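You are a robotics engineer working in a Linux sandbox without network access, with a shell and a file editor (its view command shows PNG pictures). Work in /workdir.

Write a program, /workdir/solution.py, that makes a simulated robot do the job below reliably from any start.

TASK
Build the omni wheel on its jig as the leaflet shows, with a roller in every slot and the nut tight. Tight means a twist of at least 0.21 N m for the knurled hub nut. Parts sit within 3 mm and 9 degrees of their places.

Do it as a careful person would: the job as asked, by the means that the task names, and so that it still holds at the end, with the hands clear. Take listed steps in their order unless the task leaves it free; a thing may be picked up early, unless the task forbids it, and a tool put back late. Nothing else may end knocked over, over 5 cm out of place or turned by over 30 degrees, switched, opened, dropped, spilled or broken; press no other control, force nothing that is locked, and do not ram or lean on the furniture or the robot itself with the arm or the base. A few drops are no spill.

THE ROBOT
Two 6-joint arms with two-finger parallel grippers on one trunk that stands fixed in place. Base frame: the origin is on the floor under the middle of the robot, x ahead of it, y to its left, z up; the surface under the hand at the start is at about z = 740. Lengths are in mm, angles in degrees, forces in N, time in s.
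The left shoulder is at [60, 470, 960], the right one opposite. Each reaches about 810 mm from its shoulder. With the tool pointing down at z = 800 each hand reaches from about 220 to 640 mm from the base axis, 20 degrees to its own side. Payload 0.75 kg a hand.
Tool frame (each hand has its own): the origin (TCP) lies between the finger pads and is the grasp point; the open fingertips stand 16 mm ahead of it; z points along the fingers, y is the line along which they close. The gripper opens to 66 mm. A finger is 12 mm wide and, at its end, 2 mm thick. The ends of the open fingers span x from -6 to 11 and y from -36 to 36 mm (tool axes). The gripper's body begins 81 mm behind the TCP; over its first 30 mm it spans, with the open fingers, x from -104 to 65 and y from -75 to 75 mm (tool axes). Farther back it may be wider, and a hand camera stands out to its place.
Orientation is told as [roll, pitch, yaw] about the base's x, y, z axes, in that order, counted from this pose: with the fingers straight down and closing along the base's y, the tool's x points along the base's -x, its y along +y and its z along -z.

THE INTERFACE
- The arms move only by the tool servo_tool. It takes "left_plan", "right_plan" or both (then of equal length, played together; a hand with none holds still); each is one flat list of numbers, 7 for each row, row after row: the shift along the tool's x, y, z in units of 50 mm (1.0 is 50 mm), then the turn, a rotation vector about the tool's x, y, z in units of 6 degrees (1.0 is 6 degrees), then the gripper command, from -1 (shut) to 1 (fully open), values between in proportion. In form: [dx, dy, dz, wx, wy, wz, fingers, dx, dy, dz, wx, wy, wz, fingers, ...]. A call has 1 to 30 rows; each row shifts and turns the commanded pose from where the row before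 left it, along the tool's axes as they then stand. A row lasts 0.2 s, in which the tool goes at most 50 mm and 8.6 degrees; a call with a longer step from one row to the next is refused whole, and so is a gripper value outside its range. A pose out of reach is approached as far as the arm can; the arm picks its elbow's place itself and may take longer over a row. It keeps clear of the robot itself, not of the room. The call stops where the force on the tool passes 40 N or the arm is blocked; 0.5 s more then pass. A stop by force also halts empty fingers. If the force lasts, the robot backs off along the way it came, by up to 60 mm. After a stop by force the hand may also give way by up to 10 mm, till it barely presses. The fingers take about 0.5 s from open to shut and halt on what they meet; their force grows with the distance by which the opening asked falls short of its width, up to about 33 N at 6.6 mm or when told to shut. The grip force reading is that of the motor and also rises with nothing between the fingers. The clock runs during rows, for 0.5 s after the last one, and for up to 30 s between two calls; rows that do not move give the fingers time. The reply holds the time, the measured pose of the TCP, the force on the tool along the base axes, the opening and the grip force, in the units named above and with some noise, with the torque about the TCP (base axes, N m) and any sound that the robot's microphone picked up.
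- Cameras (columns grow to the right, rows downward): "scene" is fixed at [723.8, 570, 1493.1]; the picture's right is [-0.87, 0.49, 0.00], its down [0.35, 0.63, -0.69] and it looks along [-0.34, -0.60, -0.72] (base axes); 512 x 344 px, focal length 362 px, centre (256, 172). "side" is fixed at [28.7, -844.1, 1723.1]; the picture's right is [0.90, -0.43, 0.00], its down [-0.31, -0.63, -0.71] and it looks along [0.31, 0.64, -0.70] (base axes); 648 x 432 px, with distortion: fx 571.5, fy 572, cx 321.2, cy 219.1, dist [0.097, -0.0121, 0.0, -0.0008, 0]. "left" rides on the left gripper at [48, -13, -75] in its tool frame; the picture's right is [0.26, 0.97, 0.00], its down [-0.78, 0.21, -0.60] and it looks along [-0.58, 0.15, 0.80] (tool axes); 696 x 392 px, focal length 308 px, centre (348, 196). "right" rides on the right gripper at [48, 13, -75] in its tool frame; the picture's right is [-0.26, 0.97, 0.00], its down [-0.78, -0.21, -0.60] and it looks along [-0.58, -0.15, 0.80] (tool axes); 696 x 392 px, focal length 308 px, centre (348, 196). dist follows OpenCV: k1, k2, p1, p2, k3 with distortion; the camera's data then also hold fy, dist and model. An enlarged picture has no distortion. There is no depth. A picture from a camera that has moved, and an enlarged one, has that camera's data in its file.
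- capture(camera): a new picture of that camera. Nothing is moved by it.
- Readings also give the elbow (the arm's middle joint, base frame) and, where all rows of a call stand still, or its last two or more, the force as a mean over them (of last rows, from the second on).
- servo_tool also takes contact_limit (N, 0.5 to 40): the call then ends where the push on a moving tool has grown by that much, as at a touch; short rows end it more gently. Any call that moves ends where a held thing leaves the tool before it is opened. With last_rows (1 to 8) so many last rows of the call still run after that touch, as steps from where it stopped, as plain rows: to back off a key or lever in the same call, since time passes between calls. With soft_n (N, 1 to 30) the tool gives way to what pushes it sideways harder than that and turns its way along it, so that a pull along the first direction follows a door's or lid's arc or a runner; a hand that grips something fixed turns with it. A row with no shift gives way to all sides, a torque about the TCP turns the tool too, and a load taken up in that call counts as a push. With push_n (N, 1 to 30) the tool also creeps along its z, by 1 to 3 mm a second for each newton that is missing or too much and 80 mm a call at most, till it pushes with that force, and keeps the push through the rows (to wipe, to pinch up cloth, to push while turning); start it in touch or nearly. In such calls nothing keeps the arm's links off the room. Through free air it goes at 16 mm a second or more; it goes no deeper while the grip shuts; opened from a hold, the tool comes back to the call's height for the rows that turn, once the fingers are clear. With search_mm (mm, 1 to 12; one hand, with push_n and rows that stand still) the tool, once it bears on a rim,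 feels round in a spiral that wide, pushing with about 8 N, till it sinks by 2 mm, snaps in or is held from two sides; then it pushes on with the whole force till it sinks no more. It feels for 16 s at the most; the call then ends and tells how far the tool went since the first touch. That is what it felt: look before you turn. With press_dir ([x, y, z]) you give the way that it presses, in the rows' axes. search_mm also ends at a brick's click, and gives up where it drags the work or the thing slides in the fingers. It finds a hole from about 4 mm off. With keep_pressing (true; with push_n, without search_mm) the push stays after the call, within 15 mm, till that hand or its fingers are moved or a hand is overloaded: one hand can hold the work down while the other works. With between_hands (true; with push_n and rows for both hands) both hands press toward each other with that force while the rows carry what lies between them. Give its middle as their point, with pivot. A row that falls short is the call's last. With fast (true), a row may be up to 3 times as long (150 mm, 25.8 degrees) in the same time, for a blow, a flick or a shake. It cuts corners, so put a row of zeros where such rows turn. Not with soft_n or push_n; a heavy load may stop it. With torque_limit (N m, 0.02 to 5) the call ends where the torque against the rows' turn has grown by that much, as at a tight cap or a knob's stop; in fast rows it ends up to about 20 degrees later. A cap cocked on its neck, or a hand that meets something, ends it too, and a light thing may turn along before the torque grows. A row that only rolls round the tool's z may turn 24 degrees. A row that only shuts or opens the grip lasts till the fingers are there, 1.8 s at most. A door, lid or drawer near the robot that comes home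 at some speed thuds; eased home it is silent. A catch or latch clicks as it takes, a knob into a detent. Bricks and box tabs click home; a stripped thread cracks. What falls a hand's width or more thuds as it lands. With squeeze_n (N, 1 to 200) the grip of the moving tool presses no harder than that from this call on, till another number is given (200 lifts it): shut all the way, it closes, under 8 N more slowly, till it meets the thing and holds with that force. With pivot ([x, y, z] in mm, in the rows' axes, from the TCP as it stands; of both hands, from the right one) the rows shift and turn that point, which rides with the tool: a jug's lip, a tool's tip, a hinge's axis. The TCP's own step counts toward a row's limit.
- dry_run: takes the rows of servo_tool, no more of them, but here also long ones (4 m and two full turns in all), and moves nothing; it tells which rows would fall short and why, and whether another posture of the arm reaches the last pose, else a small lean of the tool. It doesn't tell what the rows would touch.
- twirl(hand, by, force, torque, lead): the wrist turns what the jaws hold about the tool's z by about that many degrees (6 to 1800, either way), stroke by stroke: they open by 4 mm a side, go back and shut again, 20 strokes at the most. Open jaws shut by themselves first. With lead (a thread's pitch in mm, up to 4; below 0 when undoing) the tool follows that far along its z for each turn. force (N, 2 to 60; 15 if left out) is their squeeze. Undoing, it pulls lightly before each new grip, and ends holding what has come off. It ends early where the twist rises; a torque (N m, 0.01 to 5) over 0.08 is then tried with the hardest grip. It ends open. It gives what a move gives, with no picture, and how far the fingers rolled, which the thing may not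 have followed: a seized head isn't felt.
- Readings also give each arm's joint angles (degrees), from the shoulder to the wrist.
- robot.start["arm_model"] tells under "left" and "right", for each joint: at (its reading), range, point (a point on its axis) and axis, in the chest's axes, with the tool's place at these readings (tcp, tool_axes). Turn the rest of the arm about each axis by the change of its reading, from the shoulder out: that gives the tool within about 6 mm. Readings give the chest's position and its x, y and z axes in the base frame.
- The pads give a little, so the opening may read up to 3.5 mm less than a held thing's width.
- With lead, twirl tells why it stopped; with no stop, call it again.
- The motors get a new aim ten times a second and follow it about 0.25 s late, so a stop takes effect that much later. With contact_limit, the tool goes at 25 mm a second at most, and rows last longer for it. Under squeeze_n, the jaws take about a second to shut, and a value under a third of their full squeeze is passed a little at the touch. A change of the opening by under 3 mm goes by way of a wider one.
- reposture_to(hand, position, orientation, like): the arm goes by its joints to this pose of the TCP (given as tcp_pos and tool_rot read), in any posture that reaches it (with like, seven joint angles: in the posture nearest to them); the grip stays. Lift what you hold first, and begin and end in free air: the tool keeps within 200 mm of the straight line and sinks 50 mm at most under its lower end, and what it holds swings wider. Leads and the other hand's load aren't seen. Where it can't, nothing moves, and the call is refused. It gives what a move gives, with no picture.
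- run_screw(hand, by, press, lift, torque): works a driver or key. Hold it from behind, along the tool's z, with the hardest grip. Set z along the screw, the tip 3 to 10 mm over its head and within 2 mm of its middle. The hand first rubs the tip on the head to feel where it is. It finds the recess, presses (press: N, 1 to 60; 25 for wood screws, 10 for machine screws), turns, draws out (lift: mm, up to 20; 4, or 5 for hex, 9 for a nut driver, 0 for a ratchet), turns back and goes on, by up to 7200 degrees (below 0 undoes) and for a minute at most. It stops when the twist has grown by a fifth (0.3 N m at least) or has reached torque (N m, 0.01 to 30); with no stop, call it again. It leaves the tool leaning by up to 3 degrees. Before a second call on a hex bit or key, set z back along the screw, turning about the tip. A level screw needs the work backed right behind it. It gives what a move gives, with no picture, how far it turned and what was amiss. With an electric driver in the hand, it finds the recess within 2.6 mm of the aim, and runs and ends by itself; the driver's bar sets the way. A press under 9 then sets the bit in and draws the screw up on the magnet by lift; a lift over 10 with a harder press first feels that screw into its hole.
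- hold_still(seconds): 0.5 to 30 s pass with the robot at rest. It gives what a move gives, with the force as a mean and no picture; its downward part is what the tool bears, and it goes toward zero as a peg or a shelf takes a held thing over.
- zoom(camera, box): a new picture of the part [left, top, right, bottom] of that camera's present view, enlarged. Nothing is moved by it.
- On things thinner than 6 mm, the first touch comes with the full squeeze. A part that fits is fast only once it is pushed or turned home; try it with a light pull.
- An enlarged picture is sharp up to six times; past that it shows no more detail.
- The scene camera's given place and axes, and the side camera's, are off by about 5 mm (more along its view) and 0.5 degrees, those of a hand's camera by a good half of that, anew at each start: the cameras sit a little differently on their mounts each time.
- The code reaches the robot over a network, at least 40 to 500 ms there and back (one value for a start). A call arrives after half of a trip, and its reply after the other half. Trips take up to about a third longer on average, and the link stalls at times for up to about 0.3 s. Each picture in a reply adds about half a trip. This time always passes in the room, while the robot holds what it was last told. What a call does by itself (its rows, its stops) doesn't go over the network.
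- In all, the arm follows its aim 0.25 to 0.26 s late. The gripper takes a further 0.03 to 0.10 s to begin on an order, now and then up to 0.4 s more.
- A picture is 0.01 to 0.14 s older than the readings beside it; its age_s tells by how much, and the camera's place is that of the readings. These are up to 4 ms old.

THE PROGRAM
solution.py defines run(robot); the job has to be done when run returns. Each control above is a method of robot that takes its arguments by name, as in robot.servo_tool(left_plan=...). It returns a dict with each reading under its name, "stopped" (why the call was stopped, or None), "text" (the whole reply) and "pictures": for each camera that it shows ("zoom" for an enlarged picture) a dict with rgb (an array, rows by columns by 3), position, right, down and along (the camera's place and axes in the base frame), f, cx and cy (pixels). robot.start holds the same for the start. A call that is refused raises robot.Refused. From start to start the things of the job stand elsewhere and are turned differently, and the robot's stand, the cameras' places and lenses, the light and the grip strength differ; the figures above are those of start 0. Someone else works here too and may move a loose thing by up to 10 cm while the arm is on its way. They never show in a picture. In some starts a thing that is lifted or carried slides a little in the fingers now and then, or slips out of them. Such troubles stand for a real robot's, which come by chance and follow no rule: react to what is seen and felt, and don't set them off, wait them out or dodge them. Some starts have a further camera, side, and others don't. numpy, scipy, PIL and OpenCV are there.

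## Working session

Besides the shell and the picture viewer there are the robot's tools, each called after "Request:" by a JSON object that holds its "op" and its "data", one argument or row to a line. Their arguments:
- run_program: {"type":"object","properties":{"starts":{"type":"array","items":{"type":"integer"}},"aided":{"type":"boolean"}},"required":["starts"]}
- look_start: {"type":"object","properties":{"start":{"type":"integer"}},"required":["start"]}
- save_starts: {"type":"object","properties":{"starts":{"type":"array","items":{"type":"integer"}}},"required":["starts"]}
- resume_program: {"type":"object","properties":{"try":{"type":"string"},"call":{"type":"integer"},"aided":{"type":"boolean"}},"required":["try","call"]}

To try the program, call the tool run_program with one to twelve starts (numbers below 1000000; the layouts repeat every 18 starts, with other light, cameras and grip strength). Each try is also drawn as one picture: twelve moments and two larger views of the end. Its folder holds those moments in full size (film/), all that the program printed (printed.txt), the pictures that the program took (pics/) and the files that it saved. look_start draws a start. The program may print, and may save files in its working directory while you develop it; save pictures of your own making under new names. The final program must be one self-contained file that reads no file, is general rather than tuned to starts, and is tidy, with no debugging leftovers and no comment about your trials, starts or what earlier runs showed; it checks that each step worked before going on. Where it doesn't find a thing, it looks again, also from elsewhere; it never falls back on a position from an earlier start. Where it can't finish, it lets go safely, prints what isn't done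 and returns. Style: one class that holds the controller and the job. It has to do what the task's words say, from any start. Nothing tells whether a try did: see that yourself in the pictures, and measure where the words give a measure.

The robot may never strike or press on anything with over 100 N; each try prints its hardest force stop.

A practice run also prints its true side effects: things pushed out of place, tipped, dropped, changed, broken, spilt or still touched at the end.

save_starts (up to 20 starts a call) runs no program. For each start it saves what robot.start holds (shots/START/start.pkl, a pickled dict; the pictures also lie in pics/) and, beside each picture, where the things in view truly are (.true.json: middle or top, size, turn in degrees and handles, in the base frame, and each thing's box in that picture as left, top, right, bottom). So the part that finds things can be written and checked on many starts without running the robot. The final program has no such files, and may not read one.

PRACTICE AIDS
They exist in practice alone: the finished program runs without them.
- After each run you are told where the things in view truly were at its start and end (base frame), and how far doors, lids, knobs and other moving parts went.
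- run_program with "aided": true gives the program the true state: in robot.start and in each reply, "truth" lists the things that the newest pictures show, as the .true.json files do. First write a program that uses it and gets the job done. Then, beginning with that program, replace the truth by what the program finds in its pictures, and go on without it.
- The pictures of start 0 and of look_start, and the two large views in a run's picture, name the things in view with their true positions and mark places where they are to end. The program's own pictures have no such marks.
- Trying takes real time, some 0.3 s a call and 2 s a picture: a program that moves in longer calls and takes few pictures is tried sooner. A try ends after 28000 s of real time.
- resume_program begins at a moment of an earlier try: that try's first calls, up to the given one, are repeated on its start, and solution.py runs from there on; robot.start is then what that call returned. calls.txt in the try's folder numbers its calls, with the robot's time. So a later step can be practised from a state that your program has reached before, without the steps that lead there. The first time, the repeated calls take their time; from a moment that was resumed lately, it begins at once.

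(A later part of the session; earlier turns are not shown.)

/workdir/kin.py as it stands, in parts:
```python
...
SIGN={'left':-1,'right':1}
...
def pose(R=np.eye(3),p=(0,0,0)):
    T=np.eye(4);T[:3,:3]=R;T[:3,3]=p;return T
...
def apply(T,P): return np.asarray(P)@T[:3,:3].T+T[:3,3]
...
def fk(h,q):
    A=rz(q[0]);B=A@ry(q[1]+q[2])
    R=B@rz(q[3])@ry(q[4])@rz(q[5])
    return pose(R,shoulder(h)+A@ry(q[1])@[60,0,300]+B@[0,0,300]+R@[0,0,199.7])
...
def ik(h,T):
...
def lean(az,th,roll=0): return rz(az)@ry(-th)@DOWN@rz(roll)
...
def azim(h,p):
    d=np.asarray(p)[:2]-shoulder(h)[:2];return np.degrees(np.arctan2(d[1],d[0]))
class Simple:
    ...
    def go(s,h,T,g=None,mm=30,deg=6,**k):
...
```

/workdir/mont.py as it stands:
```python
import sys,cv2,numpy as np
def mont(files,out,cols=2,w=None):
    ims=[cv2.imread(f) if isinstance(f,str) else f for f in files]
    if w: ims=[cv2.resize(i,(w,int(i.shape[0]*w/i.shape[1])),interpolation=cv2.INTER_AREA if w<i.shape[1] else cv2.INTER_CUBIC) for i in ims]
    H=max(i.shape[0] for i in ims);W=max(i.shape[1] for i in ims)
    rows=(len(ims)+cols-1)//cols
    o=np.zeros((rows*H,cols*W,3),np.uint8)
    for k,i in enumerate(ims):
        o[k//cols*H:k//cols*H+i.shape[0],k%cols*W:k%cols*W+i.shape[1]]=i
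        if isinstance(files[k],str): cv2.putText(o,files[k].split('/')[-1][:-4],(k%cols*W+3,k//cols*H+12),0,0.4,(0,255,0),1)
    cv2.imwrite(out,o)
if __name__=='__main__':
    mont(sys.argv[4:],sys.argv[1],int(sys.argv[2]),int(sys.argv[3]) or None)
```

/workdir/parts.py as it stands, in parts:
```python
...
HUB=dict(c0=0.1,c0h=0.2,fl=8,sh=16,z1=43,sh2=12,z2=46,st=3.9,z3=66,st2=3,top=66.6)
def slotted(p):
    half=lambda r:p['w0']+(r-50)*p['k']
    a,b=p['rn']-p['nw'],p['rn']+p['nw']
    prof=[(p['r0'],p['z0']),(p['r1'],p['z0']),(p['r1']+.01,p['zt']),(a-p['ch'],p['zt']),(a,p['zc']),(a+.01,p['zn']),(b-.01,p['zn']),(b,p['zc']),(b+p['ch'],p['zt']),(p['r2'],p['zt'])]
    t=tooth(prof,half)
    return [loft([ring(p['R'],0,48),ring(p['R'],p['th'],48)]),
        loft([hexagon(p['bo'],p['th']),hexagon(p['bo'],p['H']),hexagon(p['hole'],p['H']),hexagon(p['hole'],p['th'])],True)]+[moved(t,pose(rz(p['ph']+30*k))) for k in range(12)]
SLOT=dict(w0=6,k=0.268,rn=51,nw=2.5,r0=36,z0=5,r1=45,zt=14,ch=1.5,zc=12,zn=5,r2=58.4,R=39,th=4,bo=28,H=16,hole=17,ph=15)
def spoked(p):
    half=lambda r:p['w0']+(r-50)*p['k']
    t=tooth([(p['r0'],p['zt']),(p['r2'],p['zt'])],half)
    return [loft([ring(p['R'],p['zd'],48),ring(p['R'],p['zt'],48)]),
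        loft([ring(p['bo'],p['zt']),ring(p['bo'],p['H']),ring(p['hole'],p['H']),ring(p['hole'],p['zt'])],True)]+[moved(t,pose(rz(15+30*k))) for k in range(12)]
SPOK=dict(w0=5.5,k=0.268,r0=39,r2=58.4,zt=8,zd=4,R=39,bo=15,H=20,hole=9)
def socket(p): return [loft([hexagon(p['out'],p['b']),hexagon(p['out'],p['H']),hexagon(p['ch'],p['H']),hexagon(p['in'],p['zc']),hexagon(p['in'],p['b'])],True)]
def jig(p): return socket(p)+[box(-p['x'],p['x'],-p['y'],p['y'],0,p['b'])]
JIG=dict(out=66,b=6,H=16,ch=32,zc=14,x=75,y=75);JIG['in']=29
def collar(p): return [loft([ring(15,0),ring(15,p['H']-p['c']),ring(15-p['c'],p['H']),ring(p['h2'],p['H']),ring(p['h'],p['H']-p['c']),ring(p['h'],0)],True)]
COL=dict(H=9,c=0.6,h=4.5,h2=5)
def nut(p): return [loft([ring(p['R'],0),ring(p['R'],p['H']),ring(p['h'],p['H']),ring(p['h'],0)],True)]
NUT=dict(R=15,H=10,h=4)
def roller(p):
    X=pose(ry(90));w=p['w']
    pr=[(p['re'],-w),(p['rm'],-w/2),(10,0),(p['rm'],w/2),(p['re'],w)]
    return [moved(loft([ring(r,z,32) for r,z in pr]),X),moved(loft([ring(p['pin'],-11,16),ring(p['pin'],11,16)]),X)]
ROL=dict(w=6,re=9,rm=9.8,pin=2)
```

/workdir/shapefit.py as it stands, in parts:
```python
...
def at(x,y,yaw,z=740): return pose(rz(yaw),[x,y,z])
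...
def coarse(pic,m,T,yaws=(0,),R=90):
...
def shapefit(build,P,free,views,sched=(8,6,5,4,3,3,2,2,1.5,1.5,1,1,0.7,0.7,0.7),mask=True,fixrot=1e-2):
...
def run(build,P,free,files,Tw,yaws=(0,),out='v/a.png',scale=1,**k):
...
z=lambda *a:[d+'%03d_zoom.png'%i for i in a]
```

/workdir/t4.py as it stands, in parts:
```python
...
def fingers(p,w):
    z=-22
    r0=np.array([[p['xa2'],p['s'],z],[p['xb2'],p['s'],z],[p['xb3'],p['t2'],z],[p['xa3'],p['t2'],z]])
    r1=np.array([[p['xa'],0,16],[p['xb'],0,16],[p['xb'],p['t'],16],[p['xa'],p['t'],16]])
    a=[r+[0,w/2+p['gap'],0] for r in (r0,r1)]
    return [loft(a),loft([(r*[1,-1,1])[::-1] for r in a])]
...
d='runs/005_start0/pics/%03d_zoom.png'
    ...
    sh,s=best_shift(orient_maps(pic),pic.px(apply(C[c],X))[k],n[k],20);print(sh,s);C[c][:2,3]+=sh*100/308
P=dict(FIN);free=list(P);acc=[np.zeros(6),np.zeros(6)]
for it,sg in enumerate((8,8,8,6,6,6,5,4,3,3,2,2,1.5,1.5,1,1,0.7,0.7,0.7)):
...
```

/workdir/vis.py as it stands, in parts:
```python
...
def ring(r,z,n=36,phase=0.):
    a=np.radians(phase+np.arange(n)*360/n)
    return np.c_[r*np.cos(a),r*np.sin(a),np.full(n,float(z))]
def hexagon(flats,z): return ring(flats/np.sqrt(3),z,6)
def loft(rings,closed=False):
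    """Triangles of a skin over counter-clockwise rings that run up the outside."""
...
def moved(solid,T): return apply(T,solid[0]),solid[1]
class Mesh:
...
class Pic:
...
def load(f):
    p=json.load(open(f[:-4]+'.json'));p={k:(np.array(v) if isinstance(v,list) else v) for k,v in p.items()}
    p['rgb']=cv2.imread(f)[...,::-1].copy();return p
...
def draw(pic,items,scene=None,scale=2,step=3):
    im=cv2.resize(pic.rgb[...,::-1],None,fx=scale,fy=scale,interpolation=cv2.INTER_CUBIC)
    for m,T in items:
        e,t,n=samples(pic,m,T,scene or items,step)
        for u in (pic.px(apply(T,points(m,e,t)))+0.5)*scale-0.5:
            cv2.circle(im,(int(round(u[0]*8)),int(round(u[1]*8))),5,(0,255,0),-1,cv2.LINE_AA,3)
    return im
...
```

View /workdir/v/a.png

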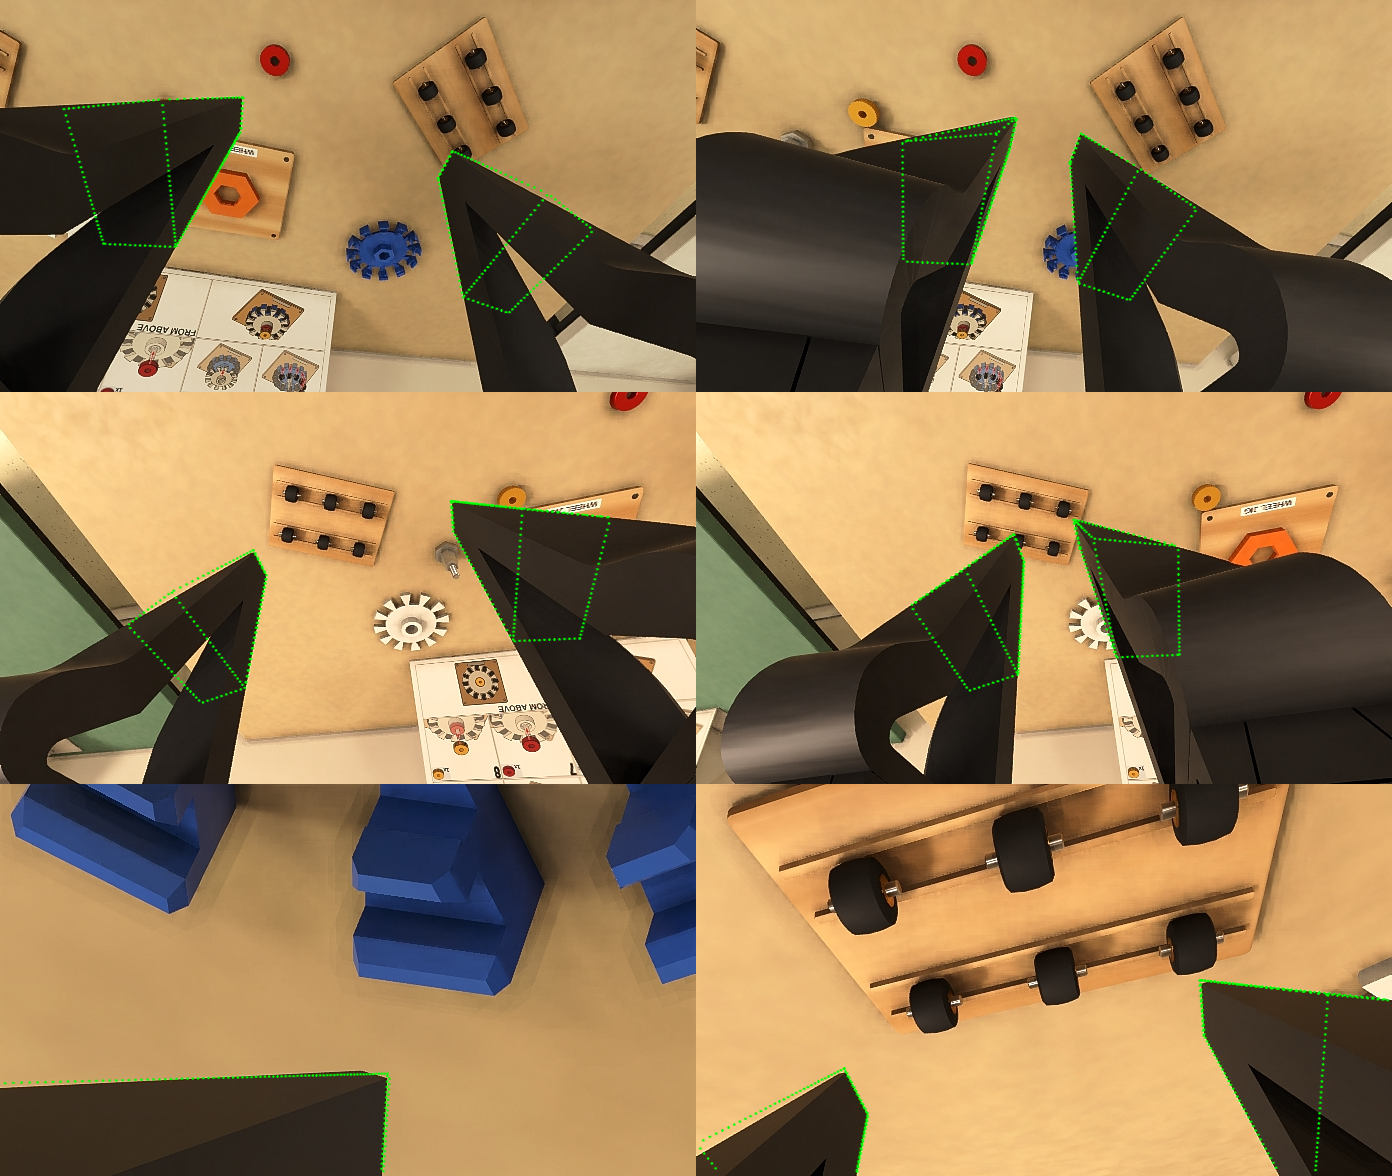

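```bash
cd /workdir; python3 - <<'E'
import re
s=open('parts.py').read()
a=s.index('def slotted');b=s.index('def spoked')
s=s[:a]+'''def slotted(p):
    half=lambda r:p['w0']+(r-50)*p['k']
    a,b=p['rn']-p['nw'],p['rn']+p['nw'];e=0.01;zc=p['zc'];c=p['cs'];zt=p['zt']
    prof=[(p['r0'],p['z0'],p['z0']-e,e),(p['r1'],p['z0'],p['z0']-e,e),(p['r1']+e,zt,zc,c),(a-p['ch'],zt,zc,c),(a,zc,zc-e,e),(a+e,p['zn'],p['zn']-e,e),(b-e,p['zn'],p['zn']-e,e),(b,zc,zc-e,e),(b+p['ch'],zt,zc,c),(p['r2'],zt,zc,c)]
    t=loft([np.array([[r,-half(r),0],[r,half(r),0],[r,half(r),zs],[r,half(r)-c,z],[r,c-half(r),z],[r,-half(r),zs]]) for r,z,zs,c in prof])
    return [loft([ring(p['R'],0,48),ring(p['R'],p['th'],48)]),
        loft([hexagon(p['bo'],p['th']),hexagon(p['bo'],p['H']),hexagon(p['hole'],p['H']),hexagon(p['hole'],p['th'])],True)]+[moved(t,pose(rz(15+30*k))) for k in range(12)]
SLOT=dict(w0=5.4,k=0.268,rn=52.5,nw=2.6,r0=37,z0=5,r1=46.5,zt=16,ch=1.4,zc=14,zn=9,r2=59,R=40,th=4,bo=29.2,H=16,hole=16.75,cs=1.2)
'''+s[b:]
s=s.replace("SPOK=dict(w0=5.5,k=0.268,r0=39,r2=58.4,zt=8,zd=4,R=39,bo=15,H=20,hole=9)","SPOK=dict(w0=5.2,k=0.268,r0=39.8,r2=59,zt=7.6,zd=3.6,R=40,bo=16,H=19.6,hole=9.9)")
s=s.replace("JIG=dict(out=66,b=6,H=16,ch=32,zc=14,x=75,y=75)","JIG=dict(out=69,b=6,H=15.4,ch=31.4,zc=13.6,x=78,y=78)")
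s=s.replace("""pr=[(p['re'],-w),(p['rm'],-w/2),(10,0),(p['rm'],w/2),(p['re'],w)]""","""pr=[(p['rf'],-p['wf']),(p['re'],-w),(10,-p['wm']),(10,p['wm']),(p['re'],w),(p['rf'],p['wf'])]""").replace("ROL=dict(w=6,re=9,rm=9.8,pin=2)","ROL=dict(w=5.8,re=9.2,wm=2,pin=2,rf=7,wf=6.8)")
s=s.replace("NUT=dict(R=15,H=10,h=4)","NUT=dict(R=16,H=12,h=4.6)")
open('parts.py','w').write(s)
E
cat > t2.py <<'E'
from shapefit import *
y=lambda *a:['runs/005_start0/pics/%03d_zoom.png'%i for i in a]
m=Mesh(slotted(SLOT));views=[]
for f in z(34,35,39,40):
    pic=Pic(load(f));views.append((pic,coarse(pic,m,inv(pic.T)@at(632,239,-87))))
pic=Pic(load(y(31)[0]));T=coarse(pic,m,inv(pic.T)@at(552-3,215-2,-87,747))
_,(T,)=shapefit(slotted,SLOT,[],[(pic,T)])
for f in y(31,33,34): views.append((Pic(load(f)),T))
P,Ts=shapefit(slotted,SLOT,[k for k in SLOT if k not in('r2','k')],views,sched=(6,5,4,4,4,4,3,3,3,2,2,2,1.5,1.5,1,1,0.7,0.7,0.7));m=Mesh(slotted(P))
o=[draw(views[i][0],[(m,Ts[i])],scale=1) for i in (5,6)]
run(spoked,SPOK,[k for k in SPOK if k not in('r2',)],z(10,13)+[d2+'010_zoom.png'],at(648,-215,-104),out='v/b.png')
run(jig,JIG,['H','ch','zc','in','x','y','b'],z(17,20,29,44)+[d2+'009_zoom.png']+y(61,62),at(562,4,-90),out='v/d.png')
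run(roller,ROL,list(ROL),z(24,27),at(445,-241,-116,756),out='v/e.png',mask=False)
run(nut,NUT,['H','h'],y(47,50),at(470,-75,0,748),out='v/f.png',mask=False)
run(collar,COL,list(COL),z(43),at(387,38,0,745),out='v/g.png',mask=False)
mont([np.hstack(o),'v/e.png','v/f.png'],'v/a.png',1)
E
python3 t2.py; sed -i "s/free=list(P)/free=[k for k in P if k!='t']/; s/^FIN=.*/FIN=dict(xa=-2.7,xb=8.1,t=1.4,xa2=-15,xb2=20.5,s=3.4,t2=17,xa3=-18,xb3=17,gap=0.,xo=8.1)/; s/\[p\['xb'\],p\['t'\],16\]/[p['xo'],p['t'],16]/" t4.py; sed -i 's#v/a.png#v/c.png#' t4.py; python3 t4.py
```

```text
{'w0': 5.4, 'k': 0.268, 'rn': 52.5, 'nw': 2.6, 'r0': 37.0, 'z0': 5.0, 'r1': 46.5, 'zt': 16.0, 'ch': 1.4, 'zc': 14.0, 'zn': 9.0, 'r2': 59.0, 'R': 40.0, 'th': 4.0, 'bo': 29.2, 'H': 16.0, 'hole': 16.75, 'cs': 1.2} 
 sd [] 
 inl [0.21]
{'w0': 5.432, 'k': 0.268, 'rn': 52.806, 'nw': 3.002, 'r0': 37.009, 'z0': 4.939, 'r1': 46.494, 'zt': 15.944, 'ch': 1.393, 'zc': 13.921, 'zn': 9.83, 'r2': 59.0, 'R': 40.019, 'th': 3.96, 'bo': 29.218, 'H': 15.951, 'hole': 16.755, 'cs': 1.133} 
 sd [0.   0.01 0.   0.01 0.01 0.01 0.01 0.01 0.02 0.02 0.01 0.01 0.01 0.01 0.01 0.01] 
 inl [0.89 0.88 0.91 0.89 0.22 0.07 0.04]
{'w0': 5.257, 'k': 0.264, 'r0': 39.789, 'r2': 59.0, 'zt': 7.206, 'zd': 3.233, 'R': 40.021, 'bo': 16.059, 'H': 19.198, 'hole': 9.896} 
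 sd [0.01 0.   0.04 0.03 0.04 0.02 0.02 0.03 0.03] 
 inl [0.8  0.84 0.89]
  seen at [-0.84  9.88 12.82] [ 2.45 -1.22 -0.37]
  seen at [ 4.26  6.38 10.63] [ 1.87 -1.88 -1.09]
  seen at [10.12 12.55 11.33] [ 1.79 -1.9  -1.16]
{'out': 69.0, 'b': 5.961, 'H': 16.175, 'ch': 31.371, 'zc': 14.612, 'x': 74.718, 'y': 75.925, 'in': 31.089} 
 sd [0.03 0.04 1.71 0.09 0.03 0.04 0.02] 
 inl [0.74 0.77 0.7  0.69 0.66 0.73 0.35]
  seen at [-2.17  9.77 11.45] [ 2.62 -0.37 -0.02]
  seen at [-12.79   4.11  -2.48] [1. 2. 1.]
  seen at [  6.53   2.91 -15.24] [0.54 0.8  0.71]
  seen at [  7.98  -6.49 -13.34] [-1.13 -1.15 -0.15]
  seen at [  1.97 -15.69  14.84] [-1.3   0.11 -0.16]
  seen at [ 8.87 -3.17 -8.71] [ 0.24 -0.01  0.19]
  seen at [  6.47   2.95 -13.02] [2.74 2.53 1.86]
{'w': 6.008, 're': 9.314, 'wm': 1.931, 'pin': 1.853, 'rf': 5.664, 'wf': 8.311} 
 sd [0.02 0.02 0.19 0.03 0.04 0.03] 
 inl [0.73 0.67]
  seen at [-1.71 11.11  3.08] [ 2.75 -0.49  0.01]
  seen at [-0.63 -2.89  2.88] [ 1.72  1.86 -1.4 ]
{'R': 16.0, 'H': 10.545, 'h': 4.691} 
 sd [0.03 0.02] 
 inl [0.68 0.87]
  seen at [  6.1   18.61 -10.42] [ 1.6  -1.03 -4.33]
  seen at [ 8.2  15.64 -0.18] [ 1.38 -1.21 -2.86]
{'H': 7.987, 'c': 0.001, 'h': 4.637, 'h2': 4.751} 
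 sd [0.05 0.01 0.02 1.83] 
 inl [0.98]
  seen at [-4.74 -6.08 -0.36] [-1.25 -1.1   1.15]
[-4 -6] 0.47519752
[6 7] 0.82567734
{'xa': -2.43, 'xb': 8.49, 't': 1.4, 'xa2': -14.26, 'xb2': 20.48, 's': 3.17, 't2': 17.69, 'xa3': -18.0, 'xb3': 15.67, 'gap': 0.07, 'xo': 7.8} [0.79 0.85 0.84 0.71 0.8  0.91 0.93 0.32 0.86 0.43 0.77 0.83 0.69]
[ 47.99 -11.85 -74.57] [ 45.41 -11.68 -71.78] [-0.07 -0.02  0.42]
[ 48.35  12.56 -75.3 ] [ 50.57  11.38 -75.51] [ 0.1   0.01 -0.19]
```

View /workdir/v/a.png

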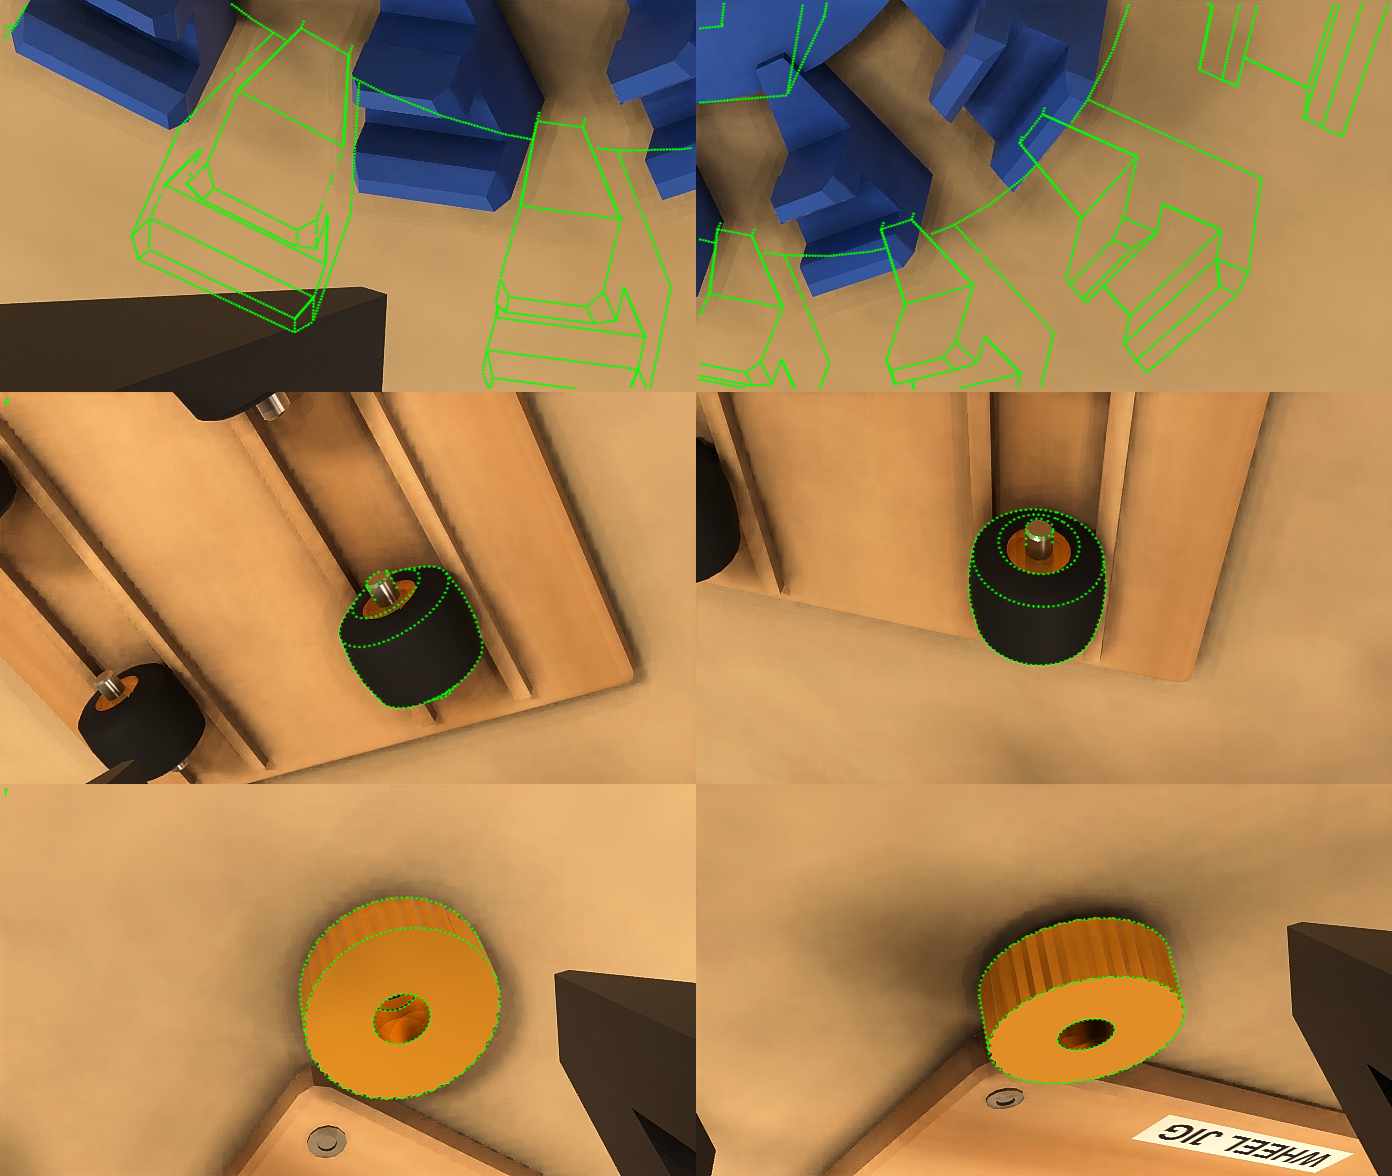

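```bash
cd /workdir; cat > solution.py <<'E'
import sys;sys.path.insert(0,'/workdir')
from kin import *
import pickle,time,cv2
def findjig(st):
    p=st['pictures']['scene'];hsv=cv2.cvtColor(p['rgb'],cv2.COLOR_RGB2HSV)
    m=((hsv[...,0]>4)&(hsv[...,0]<13)&(hsv[...,1]>140)&(hsv[...,2]>140)).astype(np.uint8)
    m=cv2.morphologyEx(m,cv2.MORPH_OPEN,np.ones((3,3)));n,l,stt,c=cv2.connectedComponentsWithStats(m)
    for i in range(1,n):
        d=p['along']+p['right']*(c[i][0]-p['cx'])/p['f']+p['down']*(c[i][1]-p['cy'])/p['f'];P=p['position']+d*(755-p['position'][2])/d[2]
        if stt[i,4]>100 and 300<P[0]<700 and abs(P[1])<150: return P
def run(robot):
    print('T0',time.time())
    s=Simple(robot);log=[];J=findjig(robot.start);rng=np.random.default_rng(1)
    def rec(h,tag,pic=False):
        p=robot.zoom(camera=h,box=[170,0,520,197])['pictures']['zoom'] if pic else None
        r={k:v for k,v in s.r.items() if k not in('truth',)}
        log.append((h,tag,s.cmd[h].copy(),r,p))
    def lookpose(h,P,az,th,roll,dist):
        R=lean(az,th,roll);d=np.array([0,-0.42,1]);d=d/np.linalg.norm(d)*dist
        return pose(R,P-R@apply(s.mount[h],d))
    s.go('left',pose(lean(-30,0),[300,300,1000]))
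    for h in ('right','left'):
        az=azim(h,J);T=lookpose(h,J,az,28,0,190)
        s.go(h,T);rec(h,'base',True);q=ik(h,T);print(q)
        for j in range(6):
            amp=[1.5,2,2,4,3,4][j]
            for k,a in enumerate([-1,-0.5,0,0.1,0.2,1,0.5,0,-0.1,-0.2]):
                if h=='left' and k in(1,3,4,6,8,9): continue
                s.go(h,fk(h,q+np.eye(6)[j]*a*amp));rec(h,('j',j,a),k in(2,7) and h=='right')
        n=0
        while n<14:
            T=lookpose(h,J,az+rng.uniform(-50,50),rng.uniform(0,45),rng.uniform(-100,100),rng.uniform(170,330));q=ik(h,T)
            if q is None or q[1]>67 or q[2]<20 or abs(q[3])>100 or q[4]<15 or abs(q[5])>140 or T[2,3]<835: continue
            s.go(h,T);rec(h,'rand',True);n+=1
        s.go(h,pose(lean(30*SIGN[h],0),[300,-300*SIGN[h],1000]));rec(h,'home')
    pickle.dump((J,robot.start,log),open('log.pkl','wb'))
    print('T1',time.time())
E
```

```text
(no output)
```

Request:
{"op": "run_program", "data": {
  "starts": [1,4,10],
  "aided": true
}}

```text
start 1: the program ran to its end; ended at 196 s after 159 calls; force stops 0; side effects: none; picture: runs/007_start1/film.png
truly, at the start (base frame, mm): hexagon hub middle [428.0, -129.0, 773.0], turned -112.0 degrees; slotted plate middle [628.0, 200.0, 748.0], turned -78.0 degrees; spoked plate middle [648.0, -190.0, 750.0], turned -95.0 degrees; clamp collar middle [468.0, 49.0, 744.0], turned -93.0 degrees; rubber roller middle [415.0, 299.0, 756.0], turned -72.0 degrees; rubber roller middle [430.0, 253.0, 756.0], turned -72.0 degrees; rubber roller middle [445.0, 207.0, 756.0], turned -72.0 degrees; rubber roller middle [468.0, 316.0, 756.0], turned -72.0 degrees; rubber roller middle [483.0, 271.0, 756.0], turned -72.0 degrees; rubber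 roller middle [498.0, 225.0, 756.0], turned -72.0 degrees; rubber roller middle [435.0, -243.0, 756.0], turned -90.0 degrees; rubber roller middle [435.0, -291.0, 756.0], turned -90.0 degrees; rubber roller middle [435.0, -339.0, 756.0], turned -90.0 degrees; rubber roller middle [491.0, -244.0, 756.0], turned -90.0 degrees; rubber roller middle [491.0, -292.0, 756.0], turned -90.0 degrees; rubber roller middle [491.0, -340.0, 756.0], turned -90.0 degrees
truly, at the end (base frame, mm): hexagon hub middle [428.0, -129.0, 773.0], turned -112.0 degrees; slotted plate middle [628.0, 200.0, 748.0], turned -78.0 degrees; spoked plate middle [648.0, -190.0, 750.0], turned -95.0 degrees; clamp collar middle [468.0, 49.0, 744.0], turned -93.0 degrees; rubber roller middle [415.0, 299.0, 756.0], turned -72.0 degrees; rubber roller middle [430.0, 253.0, 756.0], turned -72.0 degrees; rubber roller middle [445.0, 207.0, 756.0], turned -72.0 degrees; rubber roller middle [468.0, 316.0, 756.0], turned -72.0 degrees; rubber roller middle [483.0, 271.0, 756.0], turned -72.0 degrees; rubber roller middle [498.0, 225.0, 756.0], turned -72.0 degrees; rubber roller middle [435.0, -243.0, 756.0], turned -90.0 degrees; rubber roller middle [435.0, -291.0, 756.0], turned -90.0 degrees; rubber roller middle [435.0, -339.0, 756.0], turned -90.0 degrees; rubber roller middle [491.0, -244.0, 756.0], turned -90.0 degrees; rubber roller middle [491.0, -292.0, 756.0], turned -90.0 degrees; rubber roller middle [491.0, -340.0, 756.0], turned -90.0 degrees
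T0 1797876458.898901
[43.50106836 46.54047944 61.56923631  0.08990231 43.89038325 -0.18201087]
[-43.12560322  45.32764369  63.7958753   -0.10326484  42.87660844
   0.2078215 ]
T1 1797876702.4246228

start 4: the program ran to its end; ended at 230 s after 159 calls; force stops 0; side effects: none; picture: runs/007_start4/film.png
truly, at the start (base frame, mm): hexagon hub middle [375.0, -81.0, 773.0], turned -106.0 degrees; slotted plate middle [637.0, 164.0, 748.0], turned -72.0 degrees; spoked plate middle [644.0, -205.0, 750.0], turned -95.0 degrees; clamp collar middle [482.0, 130.0, 744.0], turned -118.0 degrees; rubber roller middle [400.0, 323.0, 756.0], turned -58.0 degrees; rubber roller middle [425.0, 282.0, 756.0], turned -58.0 degrees; rubber roller middle [451.0, 241.0, 756.0], turned -58.0 degrees; rubber roller middle [447.0, 353.0, 756.0], turned -58.0 degrees; rubber roller middle [473.0, 312.0, 756.0], turned -58.0 degrees; rubber roller middle [498.0, 271.0, 756.0], turned -58.0 degrees; rubber roller middle [474.0, -220.0, 756.0], turned -111.0 degrees; rubber roller middle [457.0, -265.0, 756.0], turned -111.0 degrees; rubber roller middle [439.0, -309.0, 756.0], turned -111.0 degrees; rubber roller middle [526.0, -240.0, 756.0], turned -111.0 degrees; rubber roller middle [509.0, -285.0, 756.0], turned -111.0 degrees; rubber roller middle [491.0, -330.0, 756.0], turned -111.0 degrees
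truly, at the end (base frame, mm): hexagon hub middle [375.0, -81.0, 773.0], turned -106.0 degrees; slotted plate middle [637.0, 164.0, 748.0], turned -72.0 degrees; spoked plate middle [644.0, -205.0, 750.0], turned -95.0 degrees; clamp collar middle [482.0, 130.0, 744.0], turned -118.0 degrees; rubber roller middle [400.0, 323.0, 756.0], turned -58.0 degrees; rubber roller middle [425.0, 282.0, 756.0], turned -58.0 degrees; rubber roller middle [451.0, 241.0, 756.0], turned -58.0 degrees; rubber roller middle [447.0, 353.0, 756.0], turned -58.0 degrees; rubber roller middle [473.0, 312.0, 756.0], turned -58.0 degrees; rubber roller middle [498.0, 271.0, 756.0], turned -58.0 degrees; rubber roller middle [474.0, -220.0, 756.0], turned -111.0 degrees; rubber roller middle [457.0, -265.0, 756.0], turned -111.0 degrees; rubber roller middle [439.0, -309.0, 756.0], turned -111.0 degrees; rubber roller middle [526.0, -240.0, 756.0], turned -111.0 degrees; rubber roller middle [509.0, -285.0, 756.0], turned -111.0 degrees; rubber roller middle [491.0, -330.0, 756.0], turned -111.0 degrees
T0 1797876458.1448097
[42.85772929 48.65631745 57.55609963  0.08031775 45.78766545 -0.16427801]
[-4.25600566e+01  4.73625327e+01  5.99258173e+01 -1.10103416e-02
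  4.47116515e+01  2.23930672e-02]
T1 1797876722.9058273

start 10: the program ran to its end; ended at 181 s after 159 calls; force stops 0; side effects: none; picture: runs/007_start10/film.png
truly, at the start (base frame, mm): hexagon hub middle [416.0, -57.0, 773.0], turned -105.0 degrees; slotted plate middle [621.0, 194.0, 748.0], turned -81.0 degrees; spoked plate middle [531.0, -173.0, 750.0], turned -101.0 degrees; clamp collar middle [468.0, 28.0, 744.0], turned -80.0 degrees; rubber roller middle [416.0, 321.0, 756.0], turned -98.0 degrees; rubber roller middle [409.0, 273.0, 756.0], turned -98.0 degrees; rubber roller middle [403.0, 226.0, 756.0], turned -98.0 degrees; rubber roller middle [471.0, 314.0, 756.0], turned -98.0 degrees; rubber roller middle [465.0, 266.0, 756.0], turned -98.0 degrees; rubber roller middle [458.0, 218.0, 756.0], turned -98.0 degrees; rubber roller middle [339.0, -196.0, 756.0], turned -92.0 degrees; rubber roller middle [337.0, -244.0, 756.0], turned -92.0 degrees; rubber roller middle [336.0, -292.0, 756.0], turned -92.0 degrees; rubber roller middle [395.0, -198.0, 756.0], turned -92.0 degrees; rubber roller middle [393.0, -246.0, 756.0], turned -92.0 degrees; rubber roller middle [392.0, -293.0, 756.0], turned -92.0 degrees
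truly, at the end (base frame, mm): hexagon hub middle [416.0, -57.0, 773.0], turned -105.0 degrees; slotted plate middle [621.0, 194.0, 748.0], turned -81.0 degrees; spoked plate middle [531.0, -173.0, 750.0], turned -101.0 degrees; clamp collar middle [468.0, 28.0, 744.0], turned -80.0 degrees; rubber roller middle [416.0, 321.0, 756.0], turned -98.0 degrees; rubber roller middle [409.0, 273.0, 756.0], turned -98.0 degrees; rubber roller middle [403.0, 226.0, 756.0], turned -98.0 degrees; rubber roller middle [471.0, 314.0, 756.0], turned -98.0 degrees; rubber roller middle [465.0, 266.0, 756.0], turned -98.0 degrees; rubber roller middle [458.0, 218.0, 756.0], turned -98.0 degrees; rubber roller middle [339.0, -196.0, 756.0], turned -92.0 degrees; rubber roller middle [337.0, -244.0, 756.0], turned -92.0 degrees; rubber roller middle [336.0, -292.0, 756.0], turned -92.0 degrees; rubber roller middle [395.0, -198.0, 756.0], turned -92.0 degrees; rubber roller middle [393.0, -246.0, 756.0], turned -92.0 degrees; rubber roller middle [392.0, -293.0, 756.0], turned -92.0 degrees
T0 1797876462.1152241
[41.69067383 46.05500364 62.48924031  0.08036273 43.45583432 -0.16228936]
[-43.39387856  50.70888141  53.3872037   -0.13234373  47.9041492
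   0.27341177]
T1 1797876689.5329068
```

```bash
cd /workdir; for d in $(ls -d runs/* | tail -3); do echo $d; cat $d/printed.txt; done
```

```text
runs/007_start1
T0 1797876458.898901
[43.50106836 46.54047944 61.56923631  0.08990231 43.89038325 -0.18201087]
[-43.12560322  45.32764369  63.7958753   -0.10326484  42.87660844
   0.2078215 ]
T1 1797876702.4246228
runs/007_start10
T0 1797876462.1152241
[41.69067383 46.05500364 62.48924031  0.08036273 43.45583432 -0.16228936]
[-43.39387856  50.70888141  53.3872037   -0.13234373  47.9041492
   0.27341177]
T1 1797876689.5329068
runs/007_start4
T0 1797876458.1448097
[42.85772929 48.65631745 57.55609963  0.08031775 45.78766545 -0.16427801]
[-4.25600566e+01  4.73625327e+01  5.99258173e+01 -1.10103416e-02
  4.47116515e+01  2.23930672e-02]
T1 1797876722.9058273
```

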